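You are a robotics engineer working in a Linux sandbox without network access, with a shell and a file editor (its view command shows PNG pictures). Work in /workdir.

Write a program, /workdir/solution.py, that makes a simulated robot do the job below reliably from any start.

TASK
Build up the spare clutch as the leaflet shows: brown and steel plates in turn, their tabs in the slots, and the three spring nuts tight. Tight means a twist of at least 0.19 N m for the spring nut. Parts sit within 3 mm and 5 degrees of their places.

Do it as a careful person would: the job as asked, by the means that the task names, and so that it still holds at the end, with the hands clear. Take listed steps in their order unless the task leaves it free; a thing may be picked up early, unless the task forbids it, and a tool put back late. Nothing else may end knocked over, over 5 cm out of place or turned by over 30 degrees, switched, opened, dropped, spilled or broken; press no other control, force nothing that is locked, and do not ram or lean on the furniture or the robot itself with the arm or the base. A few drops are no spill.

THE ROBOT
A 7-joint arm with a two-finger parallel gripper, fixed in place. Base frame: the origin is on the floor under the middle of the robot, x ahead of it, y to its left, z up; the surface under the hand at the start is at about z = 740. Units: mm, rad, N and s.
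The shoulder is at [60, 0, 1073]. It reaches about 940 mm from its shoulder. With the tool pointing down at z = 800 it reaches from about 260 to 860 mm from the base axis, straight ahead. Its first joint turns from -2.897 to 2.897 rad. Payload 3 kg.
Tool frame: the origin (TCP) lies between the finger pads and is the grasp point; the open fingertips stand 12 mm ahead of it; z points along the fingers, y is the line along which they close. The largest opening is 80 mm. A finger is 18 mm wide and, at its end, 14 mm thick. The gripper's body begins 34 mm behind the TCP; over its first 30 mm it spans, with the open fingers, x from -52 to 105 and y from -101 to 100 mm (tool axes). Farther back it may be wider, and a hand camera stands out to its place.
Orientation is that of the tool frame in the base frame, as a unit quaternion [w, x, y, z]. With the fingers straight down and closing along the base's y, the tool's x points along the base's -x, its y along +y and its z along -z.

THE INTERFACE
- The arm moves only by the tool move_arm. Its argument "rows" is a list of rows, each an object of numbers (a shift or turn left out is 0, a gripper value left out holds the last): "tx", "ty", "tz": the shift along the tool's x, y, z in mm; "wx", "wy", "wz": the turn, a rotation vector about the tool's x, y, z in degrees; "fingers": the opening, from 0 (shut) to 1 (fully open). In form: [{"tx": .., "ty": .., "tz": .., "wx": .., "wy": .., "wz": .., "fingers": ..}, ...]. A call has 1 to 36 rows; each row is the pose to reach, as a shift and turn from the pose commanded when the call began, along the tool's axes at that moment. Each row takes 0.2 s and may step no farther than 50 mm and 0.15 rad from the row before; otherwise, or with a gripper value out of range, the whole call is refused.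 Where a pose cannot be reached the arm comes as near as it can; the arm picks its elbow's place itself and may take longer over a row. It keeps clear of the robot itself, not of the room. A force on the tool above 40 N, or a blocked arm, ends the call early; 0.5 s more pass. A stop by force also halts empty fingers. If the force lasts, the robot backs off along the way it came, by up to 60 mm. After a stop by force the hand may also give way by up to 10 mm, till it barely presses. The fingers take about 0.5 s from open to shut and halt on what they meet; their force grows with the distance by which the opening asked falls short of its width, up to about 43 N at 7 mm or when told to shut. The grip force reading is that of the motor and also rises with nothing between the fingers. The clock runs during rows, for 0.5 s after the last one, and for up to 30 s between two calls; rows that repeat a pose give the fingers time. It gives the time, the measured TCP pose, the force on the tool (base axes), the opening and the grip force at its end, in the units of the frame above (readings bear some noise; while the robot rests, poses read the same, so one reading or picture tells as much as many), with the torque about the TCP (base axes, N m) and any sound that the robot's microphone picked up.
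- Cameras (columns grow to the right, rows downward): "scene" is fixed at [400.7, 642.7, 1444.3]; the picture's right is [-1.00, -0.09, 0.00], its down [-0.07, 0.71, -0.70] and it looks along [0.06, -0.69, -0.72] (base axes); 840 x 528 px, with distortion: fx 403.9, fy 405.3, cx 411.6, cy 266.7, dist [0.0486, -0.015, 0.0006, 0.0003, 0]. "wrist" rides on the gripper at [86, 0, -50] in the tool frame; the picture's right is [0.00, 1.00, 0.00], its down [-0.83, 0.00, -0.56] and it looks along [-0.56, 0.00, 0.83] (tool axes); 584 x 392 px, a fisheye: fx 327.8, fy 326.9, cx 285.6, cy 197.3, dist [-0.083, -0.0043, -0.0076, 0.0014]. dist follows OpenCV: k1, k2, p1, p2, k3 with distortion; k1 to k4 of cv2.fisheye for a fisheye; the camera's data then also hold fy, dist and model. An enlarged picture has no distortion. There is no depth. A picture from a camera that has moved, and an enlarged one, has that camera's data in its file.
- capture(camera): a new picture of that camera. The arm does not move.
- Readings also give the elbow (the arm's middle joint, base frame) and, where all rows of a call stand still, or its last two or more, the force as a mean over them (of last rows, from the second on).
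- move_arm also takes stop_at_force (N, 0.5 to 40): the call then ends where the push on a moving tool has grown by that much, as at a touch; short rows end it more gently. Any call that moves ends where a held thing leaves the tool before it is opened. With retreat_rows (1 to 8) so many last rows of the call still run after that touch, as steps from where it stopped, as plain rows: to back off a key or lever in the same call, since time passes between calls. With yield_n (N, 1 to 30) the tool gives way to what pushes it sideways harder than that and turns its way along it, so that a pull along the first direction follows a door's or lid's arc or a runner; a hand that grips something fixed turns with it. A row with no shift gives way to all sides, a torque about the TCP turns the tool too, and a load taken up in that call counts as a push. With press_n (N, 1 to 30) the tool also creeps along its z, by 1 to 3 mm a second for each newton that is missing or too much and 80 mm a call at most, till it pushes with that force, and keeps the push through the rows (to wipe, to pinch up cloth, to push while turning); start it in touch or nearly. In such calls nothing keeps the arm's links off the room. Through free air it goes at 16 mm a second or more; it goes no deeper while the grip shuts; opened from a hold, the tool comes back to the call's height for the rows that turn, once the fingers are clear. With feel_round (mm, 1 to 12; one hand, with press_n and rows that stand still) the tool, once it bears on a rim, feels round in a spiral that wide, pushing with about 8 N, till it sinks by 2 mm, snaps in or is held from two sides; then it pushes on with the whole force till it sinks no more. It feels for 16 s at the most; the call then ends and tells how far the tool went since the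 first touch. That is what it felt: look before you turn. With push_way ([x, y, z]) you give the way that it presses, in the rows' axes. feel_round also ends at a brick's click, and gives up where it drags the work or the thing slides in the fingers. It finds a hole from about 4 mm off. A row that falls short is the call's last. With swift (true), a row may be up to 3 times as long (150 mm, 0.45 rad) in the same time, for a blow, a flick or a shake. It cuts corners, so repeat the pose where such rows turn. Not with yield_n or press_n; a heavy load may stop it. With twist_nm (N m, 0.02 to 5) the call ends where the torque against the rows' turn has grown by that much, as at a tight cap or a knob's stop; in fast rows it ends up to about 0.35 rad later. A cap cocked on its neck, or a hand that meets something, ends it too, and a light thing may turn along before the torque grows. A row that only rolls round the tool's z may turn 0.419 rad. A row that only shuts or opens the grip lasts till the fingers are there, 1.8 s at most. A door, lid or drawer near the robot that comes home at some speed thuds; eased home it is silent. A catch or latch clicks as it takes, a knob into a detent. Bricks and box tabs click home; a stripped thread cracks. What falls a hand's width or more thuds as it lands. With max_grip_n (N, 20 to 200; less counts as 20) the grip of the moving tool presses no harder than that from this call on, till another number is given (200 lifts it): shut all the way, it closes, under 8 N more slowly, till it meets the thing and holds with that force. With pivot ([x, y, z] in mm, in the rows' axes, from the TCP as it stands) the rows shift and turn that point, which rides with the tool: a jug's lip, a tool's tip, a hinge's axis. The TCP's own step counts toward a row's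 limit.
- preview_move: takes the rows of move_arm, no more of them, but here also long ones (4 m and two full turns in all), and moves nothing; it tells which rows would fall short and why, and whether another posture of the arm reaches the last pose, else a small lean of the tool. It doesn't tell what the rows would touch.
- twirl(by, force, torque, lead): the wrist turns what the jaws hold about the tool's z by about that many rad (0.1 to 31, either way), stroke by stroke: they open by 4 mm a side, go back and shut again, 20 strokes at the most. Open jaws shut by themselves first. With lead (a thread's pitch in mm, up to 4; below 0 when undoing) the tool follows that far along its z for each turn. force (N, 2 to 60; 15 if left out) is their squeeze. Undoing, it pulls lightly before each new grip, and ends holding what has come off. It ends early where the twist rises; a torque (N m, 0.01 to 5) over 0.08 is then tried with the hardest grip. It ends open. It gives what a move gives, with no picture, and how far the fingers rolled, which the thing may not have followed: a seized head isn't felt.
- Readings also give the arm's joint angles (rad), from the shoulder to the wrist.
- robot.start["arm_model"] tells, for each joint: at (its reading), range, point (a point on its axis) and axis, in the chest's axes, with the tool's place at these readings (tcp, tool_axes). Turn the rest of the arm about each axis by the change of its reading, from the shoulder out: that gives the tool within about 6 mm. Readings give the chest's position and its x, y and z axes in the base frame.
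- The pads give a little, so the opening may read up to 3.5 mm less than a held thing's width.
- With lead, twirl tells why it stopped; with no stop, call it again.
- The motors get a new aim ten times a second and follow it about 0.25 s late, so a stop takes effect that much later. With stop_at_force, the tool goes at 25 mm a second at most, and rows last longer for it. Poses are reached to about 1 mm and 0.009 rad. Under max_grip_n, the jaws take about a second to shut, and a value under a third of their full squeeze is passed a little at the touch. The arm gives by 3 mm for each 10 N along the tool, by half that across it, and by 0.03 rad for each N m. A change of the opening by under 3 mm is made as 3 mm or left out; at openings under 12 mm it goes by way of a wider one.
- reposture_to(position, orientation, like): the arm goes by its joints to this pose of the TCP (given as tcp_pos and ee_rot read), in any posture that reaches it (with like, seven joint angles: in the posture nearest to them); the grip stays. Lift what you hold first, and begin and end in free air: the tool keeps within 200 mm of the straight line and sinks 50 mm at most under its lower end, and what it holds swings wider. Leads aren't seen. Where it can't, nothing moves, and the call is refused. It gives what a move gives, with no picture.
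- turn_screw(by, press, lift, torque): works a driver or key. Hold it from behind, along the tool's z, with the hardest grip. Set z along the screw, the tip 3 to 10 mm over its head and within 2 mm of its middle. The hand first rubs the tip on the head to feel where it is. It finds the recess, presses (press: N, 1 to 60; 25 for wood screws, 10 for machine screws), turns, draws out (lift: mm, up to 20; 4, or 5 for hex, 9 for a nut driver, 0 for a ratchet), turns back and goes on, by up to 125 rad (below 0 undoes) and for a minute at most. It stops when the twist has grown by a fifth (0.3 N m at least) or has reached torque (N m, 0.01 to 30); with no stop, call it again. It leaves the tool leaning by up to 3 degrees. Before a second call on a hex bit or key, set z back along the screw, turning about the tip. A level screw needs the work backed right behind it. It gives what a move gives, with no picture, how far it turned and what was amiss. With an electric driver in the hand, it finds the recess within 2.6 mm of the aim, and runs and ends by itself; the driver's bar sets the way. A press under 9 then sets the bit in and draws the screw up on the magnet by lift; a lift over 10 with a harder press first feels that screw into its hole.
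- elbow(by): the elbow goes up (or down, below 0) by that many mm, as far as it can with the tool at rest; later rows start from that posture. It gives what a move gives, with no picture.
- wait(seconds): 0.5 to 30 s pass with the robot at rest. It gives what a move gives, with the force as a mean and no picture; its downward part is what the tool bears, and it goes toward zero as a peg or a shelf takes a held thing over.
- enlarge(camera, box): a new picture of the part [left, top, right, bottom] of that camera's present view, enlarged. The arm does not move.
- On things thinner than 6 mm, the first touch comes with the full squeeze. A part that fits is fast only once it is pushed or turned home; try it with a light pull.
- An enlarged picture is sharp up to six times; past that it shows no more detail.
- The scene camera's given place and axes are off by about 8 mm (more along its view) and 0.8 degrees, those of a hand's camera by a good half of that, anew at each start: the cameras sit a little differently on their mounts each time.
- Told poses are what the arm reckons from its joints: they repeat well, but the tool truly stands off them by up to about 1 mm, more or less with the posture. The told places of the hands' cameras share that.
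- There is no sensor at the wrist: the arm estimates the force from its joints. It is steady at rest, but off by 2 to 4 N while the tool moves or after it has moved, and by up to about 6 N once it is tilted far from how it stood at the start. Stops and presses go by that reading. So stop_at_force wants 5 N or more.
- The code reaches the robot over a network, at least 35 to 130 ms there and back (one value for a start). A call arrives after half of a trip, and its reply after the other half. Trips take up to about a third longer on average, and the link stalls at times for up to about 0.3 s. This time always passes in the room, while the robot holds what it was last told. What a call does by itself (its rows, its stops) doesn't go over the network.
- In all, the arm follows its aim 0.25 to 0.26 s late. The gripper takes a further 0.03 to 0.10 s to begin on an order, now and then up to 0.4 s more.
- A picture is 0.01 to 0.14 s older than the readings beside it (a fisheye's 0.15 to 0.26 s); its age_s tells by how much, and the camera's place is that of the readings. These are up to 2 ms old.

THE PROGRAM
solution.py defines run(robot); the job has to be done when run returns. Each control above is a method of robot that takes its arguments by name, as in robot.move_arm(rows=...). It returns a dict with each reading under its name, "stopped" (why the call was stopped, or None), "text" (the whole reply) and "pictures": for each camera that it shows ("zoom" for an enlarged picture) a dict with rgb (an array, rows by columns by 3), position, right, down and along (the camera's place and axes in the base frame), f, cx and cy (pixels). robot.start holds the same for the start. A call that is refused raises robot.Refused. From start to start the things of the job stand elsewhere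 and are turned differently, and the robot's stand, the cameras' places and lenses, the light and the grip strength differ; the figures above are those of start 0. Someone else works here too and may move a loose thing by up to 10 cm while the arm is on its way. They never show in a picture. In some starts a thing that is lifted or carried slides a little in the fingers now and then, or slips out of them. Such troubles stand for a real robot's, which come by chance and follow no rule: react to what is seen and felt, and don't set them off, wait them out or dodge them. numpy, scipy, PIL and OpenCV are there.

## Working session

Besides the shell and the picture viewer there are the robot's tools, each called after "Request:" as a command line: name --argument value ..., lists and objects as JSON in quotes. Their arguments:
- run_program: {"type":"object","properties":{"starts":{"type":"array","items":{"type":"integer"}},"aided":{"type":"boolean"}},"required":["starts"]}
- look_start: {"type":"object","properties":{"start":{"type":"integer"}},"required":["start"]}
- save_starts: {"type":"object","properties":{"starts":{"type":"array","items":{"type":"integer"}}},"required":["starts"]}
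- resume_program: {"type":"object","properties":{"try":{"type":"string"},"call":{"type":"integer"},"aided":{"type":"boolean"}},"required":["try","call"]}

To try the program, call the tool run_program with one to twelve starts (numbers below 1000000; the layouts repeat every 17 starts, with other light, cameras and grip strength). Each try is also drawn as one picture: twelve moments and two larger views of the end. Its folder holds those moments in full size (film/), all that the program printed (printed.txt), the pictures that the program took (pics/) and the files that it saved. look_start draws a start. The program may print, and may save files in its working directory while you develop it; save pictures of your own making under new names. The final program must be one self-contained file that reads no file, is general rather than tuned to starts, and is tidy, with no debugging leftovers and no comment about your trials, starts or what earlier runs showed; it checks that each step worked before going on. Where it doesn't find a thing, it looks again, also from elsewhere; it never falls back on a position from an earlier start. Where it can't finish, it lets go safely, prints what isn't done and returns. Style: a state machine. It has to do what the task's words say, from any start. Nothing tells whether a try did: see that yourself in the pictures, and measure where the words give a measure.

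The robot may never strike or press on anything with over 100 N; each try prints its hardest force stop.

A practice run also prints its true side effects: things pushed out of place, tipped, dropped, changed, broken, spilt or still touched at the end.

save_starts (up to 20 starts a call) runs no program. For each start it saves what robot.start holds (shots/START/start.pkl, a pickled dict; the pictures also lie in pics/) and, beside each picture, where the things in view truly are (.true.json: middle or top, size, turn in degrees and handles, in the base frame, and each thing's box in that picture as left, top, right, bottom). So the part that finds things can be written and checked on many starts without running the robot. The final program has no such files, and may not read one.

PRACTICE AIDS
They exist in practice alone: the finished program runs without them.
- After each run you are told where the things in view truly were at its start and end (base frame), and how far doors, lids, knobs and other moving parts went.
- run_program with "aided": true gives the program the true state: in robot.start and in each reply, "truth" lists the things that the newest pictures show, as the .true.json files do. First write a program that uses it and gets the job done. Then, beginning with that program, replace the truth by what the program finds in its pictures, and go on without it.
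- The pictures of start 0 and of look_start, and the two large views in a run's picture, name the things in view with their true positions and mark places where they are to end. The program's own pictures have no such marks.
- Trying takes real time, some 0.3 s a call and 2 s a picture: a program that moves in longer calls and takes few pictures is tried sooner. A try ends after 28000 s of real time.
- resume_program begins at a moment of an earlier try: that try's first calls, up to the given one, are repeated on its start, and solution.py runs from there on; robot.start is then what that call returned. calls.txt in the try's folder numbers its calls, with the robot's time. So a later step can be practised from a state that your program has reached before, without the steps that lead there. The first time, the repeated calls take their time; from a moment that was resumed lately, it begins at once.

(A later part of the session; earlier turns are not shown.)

```bash
cd /workdir; ls; cat build.py; cat src/10_geometry.py; cat src/20_arm.py
```

```text
ba.py
build.py
fitdev.py
geo.py
lib_dev.py
mont.py
parts_dev.py
pics
runs
shots
solution.py
src
start0
tmp
truth.py
import sys,glob
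def source(upto='99'):
    return ''.join(open(f).read() for f in sorted(glob.glob('/workdir/src/*.py')) if f.split('/')[-1][:2]<=upto)
def load(upto='99'):
    import types
    m=types.ModuleType('sol'); sys.modules['sol']=m; src=source(upto); open('/workdir/tmp/sol_src.py','w').write(src)
    exec(compile(src,'/workdir/tmp/sol_src.py','exec'),m.__dict__); return m
if __name__=='__main__':
    src=source(sys.argv[1] if len(sys.argv)>1 else '99')
    for f in sys.argv[2:]: src+='\n\n'+open(f).read()
    open('/workdir/solution.py','w').write(src); compile(src,'solution.py','exec'); print(len(src.split('\n')),'lines')
import itertools
import math

import cv2
import numpy as np
from scipy import ndimage, optimize
from scipy.spatial.transform import Rotation

# ----------------------------------------------------------------------------------------------
# Geometry. Poses are 4 x 4 matrices, lengths are in mm, angles in degrees.
# ----------------------------------------------------------------------------------------------

UP = np.array([0.0, 0.0, 1.0])


def pose(position=(0, 0, 0), rotation=None):
    result = np.eye(4)
    result[:3, 3] = position
    if rotation is not None:
        result[:3, :3] = rotation
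    return result


def turn(x=0.0, y=0.0, z=0.0):
    """The rotation matrix of a rotation vector."""
    return cv2.Rodrigues(np.radians([x, y, z]).astype(float))[0]


def turn_vector(rotation):
    return Rotation.from_matrix(rotation[:3, :3]).as_rotvec(degrees=True)


def turn_onto(source, target):
    """The smallest rotation that takes one direction to another."""
    axis = np.cross(source, target)
    size = np.linalg.norm(axis)
    return turn(*(axis / size * angle_between(source, target))) if size > 1e-9 else np.eye(3)


def inverse(frame):
    return pose(-frame[:3, :3].T @ frame[:3, 3], frame[:3, :3].T)


def apply(frame, points):
    return np.asarray(points, float) @ frame[:3, :3].T + frame[:3, 3]


def shifted(frame, shift):
    return pose(frame[:3, 3] + shift, frame[:3, :3])


def raised(frame, height):
    return shifted(frame, height * UP)


def unit(vector):
    return np.asarray(vector, float) / (np.linalg.norm(vector, axis=-1, keepdims=True) + 1e-12)


def angle_between(a, b):
    return math.degrees(math.atan2(np.linalg.norm(np.cross(a, b)), np.dot(a, b)))


def heading(vector):
    return math.degrees(math.atan2(vector[1], vector[0]))


def polar(radius, angle, z=0.0):
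    return np.array([radius * math.cos(math.radians(angle)), radius * math.sin(math.radians(angle)), z])


def wrap(angle, period=360.0):
    return (angle + period / 2) % period - period / 2


def tilt_of(frame):
    return angle_between(frame[:3, 2], UP)


def flat_distance(a, b):
    return math.hypot(a[0] - b[0], a[1] - b[1])


def hand_rotation(yaw, pitch=0.0):
    """Fingers down, the camera looking along yaw. A positive pitch leans the hand away from the
    camera, so that the camera rises and looks down more steeply."""
    return turn(z=yaw) @ turn(y=pitch) @ np.diag([-1.0, 1.0, -1.0])


class Setback(Exception):
    """A step did not work out; the message says how."""


# ----------------------------------------------------------------------------------------------
# The arm
# ----------------------------------------------------------------------------------------------

FULL_GAP = 80.0
FINGERTIP = 12.0
MAX_ROWS = 36
YAW_MIDDLE = 45.0       # the middle of the last joint's range, as a yaw from the arm's own heading


class Kinematics:
    """Tells whether the arm reaches a pose with some room left in every joint."""

    MARGIN = np.array([0.15, 0.1, 0.3, 0.1, 0.3, 0.25, 0.25])
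    STRETCHED_ELBOW = 0.62

    def __init__(self, start):
        model = start["arm_model"]
        chest = pose(start["chest position"])
        self.zero = np.array(model["at"])
        self.points = apply(chest, model["point"])
        self.axes = unit(model["axis"])
        self.tool = chest @ pose(model["tcp"], Rotation.from_matrix(np.array(model["tool_axes"]).T).as_matrix())
        self.shoulder = self.points[1]
        self.low, self.high = np.array(model["range"]).T + [self.MARGIN, -self.MARGIN]
        self.low[3] = self.STRETCHED_ELBOW

    def forward(self, joints):
        frame = np.eye(4)
        axes, points = np.zeros((7, 3)), np.zeros((7, 3))
        for i in range(7):
            axes[i], points[i] = frame[:3, :3] @ self.axes[i], apply(frame, self.points[i])
            rotation = cv2.Rodrigues(self.axes[i] * (joints[i] - self.zero[i]))[0]
            frame = frame @ pose(self.points[i] - rotation @ self.points[i], rotation)
        return frame @ self.tool, axes, points

    def bearing(self, position):
        return heading(position - self.shoulder)

    def split(self, frame):
        """A tool pose's yaw, counted the way the last joint can turn, and its lean from that yaw."""
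        lean = turn_onto(-UP, frame[:3, 2])
        middle = self.bearing(frame[:3, 3]) + YAW_MIDDLE
        return middle + wrap(heading(-(lean.T @ frame[:3, 0])) - middle), turn_vector(lean)

    def solve(self, frame):
        """The joint angles of an elbow-up posture at this pose, or None."""
        bearing = self.bearing(frame[:3, 3])
        yaw, lean = self.split(frame)
        joints = np.array([math.radians(bearing), 0.3, 0.0, 2.1, 0.0, 0.75, math.radians(bearing - yaw)])
        stiffness = np.array([1.0, 1.0, 0.3, 1.0, 1.0, 1.0, 1.0])
        for share in [0.0, 0.25, 0.5, 0.75] + [1.0] * 16:
            now, axes, points = self.forward(joints)
            rotation = turn(*(share * lean)) @ hand_rotation(yaw)
            error = np.r_[(frame[:3, 3] - now[:3, 3]) / 300, cv2.Rodrigues(rotation @ now[:3, :3].T)[0].ravel()]
            if share == 1.0 and np.abs(error).max() < 1e-3:
                return joints
            jacobian = np.vstack([np.cross(axes, now[:3, 3] - points).T / 300, axes.T]) * stiffness
            step = stiffness * (jacobian.T @ np.linalg.solve(jacobian @ jacobian.T + 1e-4 * np.eye(6), error))
            joints = np.clip(joints + step * min(1.0, 0.5 / np.abs(step).max()), self.low, self.high)
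        return None

    def reaches(self, *frames):
        return all(self.solve(frame) is not None for frame in frames)


class Arm:
    """Moves the tool to poses in the base frame and keeps the latest readings."""

    def __init__(self, robot):
        self.robot = robot
        self.kinematics = Kinematics(robot.start)
        self.read(robot.start)

    def read(self, reply):
        w, x, y, z = reply["ee_rot"]
        self.reply = reply
        self.pose = pose(reply["tcp_pos"], Rotation.from_quat([x, y, z, w]).as_matrix())
        self.position = self.pose[:3, 3]
        self.gap = reply["finger_gap"]
        self.force = np.array(reply.get("mean force", reply["force"]))
        return reply

    def send(self, frames, gap=None, **options):
        """Runs through the poses. Tells whether it came to the last one without a stop."""
        origin = self.pose
        for first in range(0, len(frames), MAX_ROWS):
            chunk = frames[first:first + MAX_ROWS]
            rows = []
            for frame in chunk:
                relative = inverse(origin) @ frame
                values = np.round(np.r_[relative[:3, 3], turn_vector(relative)], 3).tolist()
                rows.append(dict(zip(("tx", "ty", "tz", "wx", "wy", "wz"), values)))
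                if gap is not None:
                    rows[-1]["fingers"] = float(np.clip(gap / FULL_GAP, 0.0, 1.0))
            reply = self.read(self.robot.move_arm(rows=rows, **options))
            if reply["stopped"] or "out of reach" in reply["text"]:
                return False
            origin = chunk[-1]
        return True

    def path(self, start, goal, stride=40.0, swing=7.5):
        """Poses along a straight line that sets out and arrives gently."""
        (yaw_0, lean_0), (yaw_1, lean_1) = self.kinematics.split(start), self.kinematics.split(goal)
        shift = goal[:3, 3] - start[:3, 3]
        rows = max(np.linalg.norm(shift) / stride, (abs(yaw_1 - yaw_0) + np.linalg.norm(lean_1 - lean_0)) / swing)
        count = math.ceil(rows + 1.0)
        speeds = np.minimum(1.0, np.minimum(np.arange(count) + 0.5, count - np.arange(count) - 0.5))
        return [pose(start[:3, 3] + s * shift,
                     turn(*(lean_0 + s * (lean_1 - lean_0))) @ hand_rotation(yaw_0 + s * (yaw_1 - yaw_0)))
                for s in np.cumsum(speeds) / speeds.sum()]

    def go(self, *goals, stride=40.0, gap=None, rest=2, **options):
        """Goes through the goals and comes to rest; a stop on the way is a setback."""
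        frames = [self.pose]
        for goal in goals:
            frames += self.path(frames[-1], goal, stride)
        if not self.send(frames[1:] + [goals[-1]] * rest, gap, **options):
            raise Setback("the arm stopped on its way: %s" % (self.reply["stopped"] or "out of reach"))

    def feel(self, goal, force=6.0, stride=2.0):
        """Creeps towards the goal. Tells whether it met something on the way."""
        return not self.send(self.path(self.pose, goal, stride, 2.0) + [goal], stop_at_force=force)

    def fingers(self, gap, rows=3, **options):
        self.send([self.pose] * rows, gap, **options)

    def wait(self, seconds=0.5):
        self.read(self.robot.wait(seconds=seconds))
```

```bash
cd /workdir; cat src/30_shapes.py; cat src/40_vision.py
```

```text
# ----------------------------------------------------------------------------------------------
# The shapes of the things, as the edges that a camera sees of them
# ----------------------------------------------------------------------------------------------

def arc(radius, z, count, centre=(0, 0), first=0.0, last=360.0):
    """Edge samples: rows of a point and the edge's direction there."""
    a = np.radians(first + (last - first) * (np.arange(count) + 0.5) / count)
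    return np.c_[centre[0] + radius * np.cos(a), centre[1] + radius * np.sin(a), np.full(count, z),
                 -np.sin(a), np.cos(a), np.zeros(count)]


def line(start, end, count):
    start, end = np.array(start, float), np.array(end, float)
    share = (np.arange(count)[:, None] + 0.5) / count
    return np.c_[start + share * (end - start), np.tile(unit(end - start), (count, 1))]


def repeated(edges, times):
    edges = np.vstack(edges)
    rotations = [turn(z=360.0 * k / times) for k in range(times)]
    return np.vstack([np.c_[edges[:, :3] @ r.T, edges[:, 3:] @ r.T] for r in rotations])


def rectangle(x, y, half_x, half_y, z, spacing):
    corners = [(x - half_x, y - half_y, z), (x + half_x, y - half_y, z),
               (x + half_x, y + half_y, z), (x - half_x, y + half_y, z)]
    return np.vstack([line(a, b, max(1, round(math.dist(a, b) / spacing)))
                      for a, b in zip(corners, corners[1:] + corners[:1])])


def cylindrical(points):
    """Radius, angle from the nearest multiple of 60 degrees, and height."""
    x, y, z = np.moveaxis(points, -1, 0)
    return np.hypot(x, y), np.abs(wrap(np.degrees(np.arctan2(y, x)), 60.0)), z


class Shape:
    """Sharp edges, upright tubes (x, y, radius, bottom, top) whose outline depends on the viewer,
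    and a test for points within the body, by which hidden edges are left out."""

    def __init__(self, edges, inside=None, tubes=(), depth=70.0):
        self.edges, self.inside, self.tubes = np.vstack(edges), inside, tubes
        self.radius = np.linalg.norm(self.edges[:, :3], axis=1).max()
        self.steps = np.r_[np.arange(0.8, 6.0, 0.6), np.arange(6.0, depth, 1.5)]

    def seen_from(self, eye):
        edges = [self.edges]
        for x, y, radius, bottom, top in self.tubes:
            towards = eye - (x, y, 0)
            side = math.degrees(math.acos(min(1.0, radius / max(math.hypot(*towards[:2]), 1e-6))))
            for angle in (heading(towards) - side, heading(towards) + side):
                foot = polar(radius, angle) + (x, y, 0)
                edges.append(line(foot + bottom * UP, foot + top * UP, 8))
        edges = np.vstack(edges)
        if self.inside is None:
            return edges
        rays = edges[:, None, :3] + unit(eye - edges[:, :3])[:, None] * self.steps[:, None]
        return edges[~self.inside(rays).any(axis=1)]


# The basket's frame: on its axis, on its floor; slots at multiples of 60 degrees from x, label at +y.
BASKET_FLOOR = 44.0                                     # above the table
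BASE_TOP, BASE_HALF = -33.0, 80.0
WALL = (52.9, 57.5, 19.0, 7.5)                          # inner radius, outer radius, height, half a slot
HUB = (31.5, 36.5, 12.0, 7.1)
BOSS_TOP, BOSS_RADIUS = 6.0, 10.6
STUD_ANGLES = (30.0, 150.0, 270.0)
STUDS = [polar(22.0, angle) for angle in STUD_ANGLES]
STUD_SHOULDER, STUD_TOP = 30.5, 46.0
CHAMFER = 1.3


def crown_edges(inner, outer, height, slot):
    rim = height - CHAMFER
    edges = [arc(radius, z, 12, first=end, last=60 - end) for radius, z, end in (
        (inner, rim, slot), (outer, rim, slot), (inner, 0, slot),
        (inner + CHAMFER, height, slot + 2), (outer - CHAMFER, height, slot + 2))]
    for angle in (slot, 60 - slot):
        edges += [line(polar(inner, angle, 0), polar(inner, angle, rim), 5),
                  line(polar(outer, angle, 0), polar(outer, angle, rim), 5),
                  line(polar(inner, angle, rim), polar(outer, angle, rim), 4),
                  line(polar(inner, angle, 0), polar(outer, angle, 0), 2)]
    return repeated(edges, 6)


def inside_basket(points):
    r, angle, z = cylindrical(points)
    inside = (z < -0.1) & (z > -22) & (r < np.where(z < -8, 67.0, 57.4))
    for inner, outer, height, slot in (WALL, HUB):
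        depth = np.minimum(np.minimum(r - inner, outer - r), np.radians(angle - slot) * r)
        inside |= (depth > 0.1) & (z > -1) & (z < height - 0.1) & (z < height - CHAMFER + depth - 0.1)
    inside |= (z > -1) & (z < BOSS_TOP - 0.1) & (r > 4.2) & (r < 9.1)
    for x, y, _ in STUDS:
        thickness = np.where(z < STUD_SHOULDER, 3.8, 2.8)
        inside |= (z > -1) & (z < STUD_TOP - 0.1) & (np.hypot(points[..., 0] - x, points[..., 1] - y) < thickness)
    return inside


BASKET = Shape(
    [crown_edges(*WALL), crown_edges(*HUB), arc(4.2, BOSS_TOP, 16), arc(3.1, BOSS_TOP - 1.1, 16),
     repeated([line(polar(BOSS_RADIUS, 0, z), polar(BOSS_RADIUS, 60, z), 5) for z in (0, BOSS_TOP)], 6),
     repeated([line((BASE_HALF, -68, BASE_TOP), (BASE_HALF, 68, BASE_TOP), 30)], 4)]
    + [arc(radius, z, 14, stud) for stud in STUDS for radius, z in ((2.0, STUD_TOP), (4.0, STUD_SHOULDER), (4.0, 0))],
    inside_basket,
    [(x, y, radius, bottom, top) for x, y, _ in STUDS
     for radius, bottom, top in ((4.0, 1, STUD_SHOULDER - 1), (3.0, STUD_SHOULDER + 3, STUD_TOP - 2))])

# The plates' frames: on the axis, on the underside; tabs at multiples of 60 degrees from x.
RING_INNER, RING_OUTER = 37.5, 51.8
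BROWN_THICKNESS, STEEL_THICKNESS = 3.0, 2.0


def inside_ring(thickness):
    def inside(points):
        r, z = np.hypot(points[..., 0], points[..., 1]), points[..., 2]
        return (r > RING_INNER + 0.1) & (r < RING_OUTER - 0.1) & (z > 0.05) & (z < thickness - 0.05)
    return inside


def tab_edges(root, tip, half_width, z):
    return [line((tip, -half_width, z), (tip, half_width, z), 7)] + [
        line((root, y, z), (tip, y, z), 5) for y in (-half_width, half_width)]


BROWN = Shape(
    [arc(38.3, BROWN_THICKNESS, 72), arc(RING_INNER, 0.3, 60),
     repeated([arc(RING_OUTER, z, 12, first=8, last=52) for z in (0, BROWN_THICKNESS)], 6),
     repeated(tab_edges(52.3, 57.5, 6.5, 2.2), 6),
     repeated([line((39.5, y, BROWN_THICKNESS), (50.5, y, BROWN_THICKNESS), 4) for y in (-0.77, 0.77)], 18)],
    inside_ring(BROWN_THICKNESS), depth=8.0)

STEEL = Shape(
    [arc(RING_OUTER, z, 84) for z in (0, STEEL_THICKNESS)]
    + [repeated([arc(RING_INNER, z, 10, first=7, last=53) for z in (0, STEEL_THICKNESS)]
                + tab_edges(37.0, 32.45, 3.5, STEEL_THICKNESS), 6)],
    inside_ring(STEEL_THICKNESS), depth=8.0)

# The pressure plate's frame: on the axis, on the underside; its holes lie where the basket's studs do.
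COVER_RADIUS, COVER_THICKNESS, KNOB_RADIUS, KNOB_TOP = 51.6, 3.6, 11.5, 20.0


def inside_cover(points):
    r, _, z = cylindrical(points)
    inside = (r < COVER_RADIUS - 0.1) & (z > 0.1) & (z < COVER_THICKNESS - 0.3)
    for x, y, _ in STUDS:
        inside &= np.hypot(points[..., 0] - x, points[..., 1] - y) > 4.6
    return inside | (r < KNOB_RADIUS - 0.2) & (z > 0.1) & (z < KNOB_TOP - 0.2) & (r + z < KNOB_RADIUS + KNOB_TOP - 1.2)


COVER = Shape(
    [arc(COVER_RADIUS, 0, 72), arc(COVER_RADIUS, 3.4, 72), arc(47.8, 4.9, 48), arc(42.1, 4.9, 48),
     arc(KNOB_RADIUS - 1, KNOB_TOP, 24), arc(KNOB_RADIUS, KNOB_TOP - 1, 24), arc(KNOB_RADIUS, COVER_THICKNESS, 24),
     repeated([line((x, 13, 4.9), (x, 41, 4.9), 8) for x in (-1.0, 1.0)], 3)]
    + [arc(4.5, z, 24, stud) for stud in STUDS for z in (0, COVER_THICKNESS)],
    inside_cover, [(0, 0, KNOB_RADIUS, 5, KNOB_TOP - 1)], depth=45.0)

# The small parts' frames: on the axis, z upwards as they are fitted.
# The pusher's origin is the middle of its head, the spring's its middle, the nut's its underside.
HEAD_RADIUS, HEAD_HALF, STEM_RADIUS, STEM_END = 8.0, 4.6, 3.0, -10.4
SPRING_RADIUS, SPRING_BORE, SPRING_HALF = 7.5, 5.1, 9.0
FLANGE_RADIUS, FLANGE_TOP, HEX_RADIUS, NUT_TOP, NUT_BORE = 8.5, 1.5, 5.8, 11.0, 3.3


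def inside_pusher(points):
    r, _, z = cylindrical(points)
    head = (r < HEAD_RADIUS - 0.1) & (abs(z) < HEAD_HALF - 0.1) & (r + abs(z) < HEAD_RADIUS + HEAD_HALF - 0.7)
    return head | (r < STEM_RADIUS - 0.1) & (z < 0) & (z > STEM_END + 0.5)


def inside_spring(points):
    r, _, z = cylindrical(points)
    return (r < SPRING_RADIUS - 0.3) & (r > SPRING_BORE + 0.3) & (abs(z) < SPRING_HALF - 0.2)


def inside_nut(points):
    r, angle, z = cylindrical(points)
    hexagon = r * np.cos(np.radians(30 - angle)) < HEX_RADIUS * 0.866 - 0.1
    flange = (r < FLANGE_RADIUS - 0.1) & (z < FLANGE_TOP - 0.1)
    return (z > 0.1) & (z < NUT_TOP - 0.1) & (r > NUT_BORE + 0.1) & (hexagon | flange)


PUSHER = Shape(
    [arc(radius, side * z, 28) for side in (-1, 1)
     for radius, z in ((HEAD_RADIUS, HEAD_HALF - 0.6), (HEAD_RADIUS - 0.6, HEAD_HALF))]
    + [arc(STEM_RADIUS, -HEAD_HALF, 14), arc(STEM_RADIUS, STEM_END + 1, 14), arc(STEM_RADIUS - 1, STEM_END, 14)],
    inside_pusher, [(0, 0, HEAD_RADIUS, -4, 4), (0, 0, STEM_RADIUS, STEM_END + 1, -HEAD_HALF)], depth=20.0)

SPRING = Shape(
    [arc(radius, side * SPRING_HALF, 30) for side in (-1, 1) for radius in (SPRING_RADIUS - 0.2, SPRING_BORE)],
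    inside_spring, [(0, 0, SPRING_RADIUS - 0.2, -SPRING_HALF + 1, SPRING_HALF - 1)], depth=24.0)

NUT = Shape(
    [arc(FLANGE_RADIUS, 0, 32), arc(FLANGE_RADIUS, FLANGE_TOP, 32), arc(NUT_BORE, NUT_TOP, 18), arc(NUT_BORE, 0, 18),
     repeated([line(polar(HEX_RADIUS, 0, NUT_TOP), polar(HEX_RADIUS, 60, NUT_TOP), 6),
               line(polar(HEX_RADIUS, 0, FLANGE_TOP), polar(HEX_RADIUS, 60, FLANGE_TOP), 3),
               line(polar(HEX_RADIUS, 0, FLANGE_TOP), polar(HEX_RADIUS, 0, NUT_TOP), 6)], 6)],
    inside_nut, depth=20.0)

# The boards' frames: in the middle of the top face. Fittings are (x, y, half x, half y, height).
BOARD_HALF, BOARD_THICKNESS, RAIL_HEIGHT = 150.0, 9.0, 8.0
PLATE_SEATS = [(73, 73), (-73, -73), (-73, 73), (73, -73)]
SPRING_SEATS = [(75.5, 75), (-71.5, 75)]
PLATE_FITTINGS = [(x + side, y, 3, 49, RAIL_HEIGHT) for x, y in PLATE_SEATS for side in (-28, 28)]
SPRING_FITTINGS = ([(x + side, y, 3, 49, RAIL_HEIGHT) for x, y in SPRING_SEATS for side in (-28, 28)]
                   + [(-119.5, -25, 11.5, 11.5, 12)] + [(x, -25, 4, 4, 8) for x in (-59, -9, 41)]
                   + [(x, -72, 2.8, 2.8, 6) for x in (-119, -71, -23)])


def board_shape(fittings):
    return Shape([repeated([line((BOARD_HALF, -135, 0), (BOARD_HALF, 135, 0), 60)], 4)]
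                 + [rectangle(x, y, half_x, half_y, height, 5.0) for x, y, half_x, half_y, height in fittings])


PLATE_BOARD, SPRING_BOARD = board_shape(PLATE_FITTINGS), board_shape(SPRING_FITTINGS)


# ----------------------------------------------------------------------------------------------
# Pictures
# ----------------------------------------------------------------------------------------------

# Colours as (log red/green, log blue/green) under neutral light.
GREEN, WOOD, BLUE, GREY = (-0.34, -0.18), (0.17, -0.35), (-0.31, 0.29), (0.0, 0.0)


def camera_pose(picture):
    axes = np.array([picture["right"], picture["down"], picture["along"]]).T
    return pose(picture["position"], Rotation.from_matrix(axes).as_matrix())


def lens_project(lens, local):
    """The pixels of points given in the camera's own frame."""
    k = lens.get("dist")
    if lens.get("model") == "fisheye":
        radius = np.hypot(local[..., 0], local[..., 1]) + 1e-9
        angle = np.arctan2(radius, local[..., 2])
        scale = angle * np.polyval([k[3], k[2], k[1], k[0], 1.0], angle ** 2) / radius
    else:
        scale = 1.0 / np.maximum(local[..., 2], 1e-3)
        if k is not None:
            square = np.minimum((local[..., 0] ** 2 + local[..., 1] ** 2) * scale ** 2, 3.0)
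            scale = scale * (1.0 + k[0] * square + k[1] * square ** 2)
    return local[..., :2] * scale[..., None] * (lens["f"], lens.get("fy", lens["f"])) + (lens["cx"], lens["cy"])


def sample(image, pixels):
    pixels = np.clip(pixels, -1e4, 1e4).astype(np.float32)
    return cv2.remap(image, pixels[..., 0], pixels[..., 1], cv2.INTER_LINEAR, borderMode=cv2.BORDER_REPLICATE)


def chroma(rgb):
    logs = np.log(rgb + 4.0)
    return np.stack([logs[..., 0] - logs[..., 1], logs[..., 2] - logs[..., 1]], axis=-1)


def likeness(colours, colour, spread=0.12):
    return np.exp(-0.5 * ((colours - colour) ** 2).sum(axis=-1) / spread ** 2)


def hand_hides(local, gap):
    """Which of these points, given in the tool's frame, lie within the fingers or the hand."""
    x, y, z = abs(local[..., 0]), abs(local[..., 1]) - gap / 2, local[..., 2]
    flare = np.clip(-6.0 - z, 0.0, 19.0) * 0.65
    finger = (x < 9.6 + flare / 7) & (y > -1.6) & (y < 14.8 + flare) & (z < FINGERTIP + 0.5)
    return finger | (x < 25) & (z < -33)


class Grid:
    """A square of cells on a level plane; columns run along x and rows along y."""

    def __init__(self, centre, half, cell):
        self.cell, self.z = cell, centre[2]
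        self.count = 2 * math.ceil(half / cell) + 1
        self.corner = np.array(centre[:2], float) - cell * (self.count // 2)

    def point(self, column, row):
        return np.stack(np.broadcast_arrays(self.corner[0] + self.cell * column, self.corner[1] + self.cell * row,
                                            self.z), axis=-1)

    def points(self):
        return self.point(*np.meshgrid(np.arange(self.count), np.arange(self.count)))


class View:
    """A picture with the camera's pose, and for the hand's camera the tool's pose and opening."""

    def __init__(self, picture, camera, tool=None, gap=None, cast=(0.0, 0.0)):
        self.lens = {key: value for key, value in picture.items() if key != "rgb"}
        self.rgb = np.asarray(picture["rgb"], np.float32)
        self.camera, self.tool, self.gap, self.cast = camera, tool, gap, np.array(cast)
        self.tones = cv2.GaussianBlur(16.0 * np.sqrt(self.rgb), (0, 0), 0.7)
        grain = np.median(np.linalg.norm(self.tones[::3, 2::3] - self.tones[::3, 1:-1:3], axis=-1))
        self.contrast = max(4.0, 2.5 * grain)

    @property
    def eye(self):
        return self.camera[:3, 3]

    def project(self, points):
        return lens_project(self.lens, (points - self.eye) @ self.camera[:3, :3])

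    def pixels_per_mm(self, point):
        local = (point - self.eye) @ self.camera[:3, :3]
        return self.lens["f"] / math.sqrt(abs(local[2]) * np.linalg.norm(local))

    def shows(self, points, margin=4):
        """Which points lie within the picture and not behind the hand."""
        height, width = self.rgb.shape[:2]
        pixels = self.project(points)
        shown = (pixels > margin).all(axis=-1) & (pixels < (width - 1 - margin, height - 1 - margin)).all(axis=-1)
        shown &= (points - self.eye) @ self.camera[:3, 2] > 1.0
        if self.tool is not None:
            eye = apply(inverse(self.tool), self.eye)
            ray = apply(inverse(self.tool), points) - eye
            for x in (9.5, 5.0, 0.0, -5.0, -9.5):
                share = (x - eye[0]) / np.minimum(ray[..., 0], -1e-6)
                shown &= (share > 1.0) | ~hand_hides(eye + ray * share[..., None], self.gap)
        return shown

    def flatten(self, image, grid):
        """The image as it falls on the grid's plane, and which cells the picture shows."""
        points = grid.points()
        blur = 0.45 * grid.cell * self.pixels_per_mm(points[grid.count // 2, grid.count // 2])
        if blur > 0.6:
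            image = cv2.GaussianBlur(image, (0, 0), blur)
        return sample(image, self.project(points)), self.shows(points)

    def colours(self, grid):
        rgb, shown = self.flatten(self.rgb, grid)
        return chroma(rgb) - self.cast, shown

    def colours_at(self, points):
        return chroma(sample(cv2.blur(self.rgb, (3, 3)), self.project(points)[None])[0]) - self.cast

    def onto_plane(self, points, z):
        rays = points - self.eye
        return self.eye + rays * ((z - self.eye[2]) / rays[..., 2:])

    def balance(self):
        """Takes the colour cast from the green of the table."""
        colours = chroma(cv2.blur(self.rgb, (5, 5))[::3, ::3]).reshape(-1, 2)
        green = np.array(GREEN) + (0.05, -0.08)
        for reach in (0.2, 0.14, 0.1, 0.07):
            near = np.linalg.norm(colours - green, axis=1) < reach
            if near.sum() < 300:
                return
            green = np.median(colours[near], axis=0)
        self.cast = green - GREEN


def visible_edges(shape, frame, view, cover=None):
    """The points and directions of the edges that the view shows of a shape at this pose.
    `cover` tells which points of the room lie within other things that may hide it."""
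    edges = shape.seen_from(apply(inverse(frame), view.eye))
    points, directions = apply(frame, edges[:, :3]), edges[:, 3:] @ frame[:3, :3].T
    shown = view.shows(points)
    if cover is not None:
        steps = np.r_[0.8, 1.5, np.arange(2.5, 70.0, 1.5)]
        shown &= ~cover(points[:, None] + unit(view.eye - points)[:, None] * steps[:, None]).any(axis=1)
    return points[shown], directions[shown]


def search(shape, view, frames, reach, cell, keep=1):
    """Slides the shape, from each of these poses, up to `reach` along x and y over the picture and
    scores how well the picture's edges run along the shape's. Gives the best (score, pose) pairs."""
    centre = frames[0][:3, 3]
    half = math.ceil(1.3 * shape.radius / cell) + 2
    grid = Grid(centre, reach + half * cell, cell)
    tones, shown = view.flatten(view.tones, grid)
    dx, dy = cv2.Sobel(tones, -1, 1, 0, scale=0.25), cv2.Sobel(tones, -1, 0, 1, scale=0.25)
    energy = (dx * dx + dy * dy).sum(axis=-1) + (1.5 * view.contrast) ** 2
    field = np.dstack([(dy * dy - dx * dx).sum(axis=-1), -2 * (dx * dy).sum(axis=-1)]) / energy[..., None]
    field = cv2.GaussianBlur((field * shown[..., None]).astype(np.float32), (0, 0), 0.7)
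    found = []
    for frame in frames:
        edges = shape.seen_from(apply(inverse(frame), view.eye))
        points = apply(frame, edges[:, :3])
        flat = view.onto_plane(points, grid.z)
        along = view.onto_plane(points + 0.1 * edges[:, 3:] @ frame[:3, :3].T, grid.z) - flat
        double = 2 * np.arctan2(along[:, 1], along[:, 0])
        cells = np.clip(np.round((flat - centre)[:, :2] / cell).astype(int) + half, 0, 2 * half)
        template = np.zeros((2 * half + 1, 2 * half + 1, 2), np.float32)
        np.add.at(template, (cells[:, 1], cells[:, 0]), np.c_[np.cos(double), np.sin(double)] / len(cells))
        scores = cv2.matchTemplate(field, template, cv2.TM_CCORR)
        row, column = np.unravel_index(scores.argmax(), scores.shape)
        found.append((float(scores.max()), shifted(frame, grid.point(column + half, row + half) - centre)))
    return sorted(found, key=lambda pair: -pair[0])[:keep]


def nearest_edges(view, points, directions, spread):
    """For each edge sample, the picture's edge next to it: its offset along the sample's normal in
    pixels, how clear it is (0 to 1), and the normals."""
    pixels = view.project(points)
    along = unit(view.project(points + 0.1 * directions) - pixels)
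    normals = np.c_[-along[:, 1], along[:, 0]]
    offsets = np.arange(-int(2.5 * spread) - 3, int(2.5 * spread) + 3.1, 0.5)
    across = pixels[:, None] + normals[:, None] * offsets[:, None]
    profile = sum(sample(view.tones, across + along[:, None] * step) for step in (-2, -1, 0, 1, 2)) / 5
    slope = np.linalg.norm(profile[:, 2:] - profile[:, :-2], axis=2)
    before, peak, after, offsets = slope[:, :-2], slope[:, 1:-1], slope[:, 2:], offsets[2:-2]
    merit = (peak >= before) * (peak > after) * peak ** 2 / (peak ** 2 + view.contrast ** 2)
    merit = merit * np.exp(-0.5 * (offsets / spread) ** 2)
    best = np.arange(len(points)), merit.argmax(axis=1)
    bend = np.minimum(before[best] - 2 * peak[best] + after[best], -1e-6)
    return offsets[best[1]] + np.clip(0.25 * (before[best] - after[best]) / bend, -0.5, 0.5), merit[best], normals


def refine(shape, views, frame, slack, spreads=(1.5, 1.0, 0.7, 0.5, 0.3, 0.2), cover=None, axes=None):
    """Fits the shape's edges to the pictures, starting from `frame`. `slack` says how far the pose
    is expected to be off, along and about `axes` (the base's, if not given); `spreads` how far from
    each edge to look, round by round. Gives the pose and the share of edges that were found."""
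    axes = np.eye(3) if axes is None else axes
    total, quality = np.zeros(6), 0.0
    for index, spread in enumerate(list(spreads) + [spreads[-1]]):
        if index % 3 == 0:
            local = [(apply(inverse(frame), points), directions @ frame[:3, :3])
                     for points, directions in (visible_edges(shape, frame, view, cover) for view in views)]
        normal_matrix = np.diag(1.0 / np.square(slack))
        gradient, merits = -normal_matrix @ total, []
        for view, (points, directions) in zip(views, local):
            if len(points) < 8:
                continue
            points = apply(frame, points)
            pixels = max(1.0, spread * view.pixels_per_mm(frame[:3, 3]))
            offsets, merit, normals = nearest_edges(view, points, directions @ frame[:3, :3].T, pixels)
            slopes = np.stack([((view.project(points + 0.01 * axis) - view.project(points)) * normals).sum(axis=1)
                               for axis in axes.T], axis=1) / 0.01
            jacobian = np.c_[slopes, np.radians(np.cross((points - frame[:3, 3]) @ axes, slopes))]
            weights = merit / (2.0 + 0.5 * pixels) ** 2
            normal_matrix += jacobian.T @ (jacobian * weights[:, None])
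            gradient += jacobian.T @ (offsets * weights)
            merits.append(merit)
        if not merits:
            return frame, 0.0
        step = np.linalg.solve(normal_matrix, gradient)
        total += step
        frame = pose(frame[:3, 3] + axes @ step[:3], turn(*(axes @ step[3:])) @ frame[:3, :3])
        quality = float(np.concatenate(merits).mean())
    return frame, quality


class Eye:
    """The hand's camera and its pose on the tool."""

    def __init__(self, robot, arm):
        self.robot, self.arm = robot, arm
        picture = robot.start["pictures"]["wrist"]
        self.lens = {key: value for key, value in picture.items() if key != "rgb"}
        self.size = np.array(picture["rgb"].shape[1::-1])
        self.mount = inverse(arm.pose) @ camera_pose(picture)
        self.cast = np.zeros(2)

    def view_of(self, picture):
        return View(picture, self.arm.pose @ self.mount, self.arm.pose, self.arm.gap, self.cast)

    def whole(self):
        return self.view_of(self.robot.capture(camera="wrist")["pictures"]["wrist"])

    def zoom(self, centre, radius):
        """An enlarged picture of the ball of this radius about a point."""
        local = apply(inverse(self.arm.pose @ self.mount), centre)
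        middle = np.clip(lens_project(self.lens, local), 20, self.size - 20)
        half = max(48.0, self.lens["f"] * math.atan(radius / np.linalg.norm(local)))
        box = np.r_[np.maximum(middle - half, 0), np.minimum(middle + half, self.size - 1)]
        reply = self.robot.enlarge(camera="wrist", box=[int(round(value)) for value in box])
        return self.view_of(reply["pictures"]["zoom"])

    def aimed_at(self, point, distance, yaw, pitch=0.0, rise=0.0):
        """The tool pose at which the camera sees the point from that far, `rise` degrees above the
        middle of its picture."""
        rotation = hand_rotation(yaw, pitch)
        ray = rotation @ self.mount[:3, :3] @ turn(x=rise) @ UP
        return pose(point - distance * ray - rotation @ self.mount[:3, 3], rotation)
```

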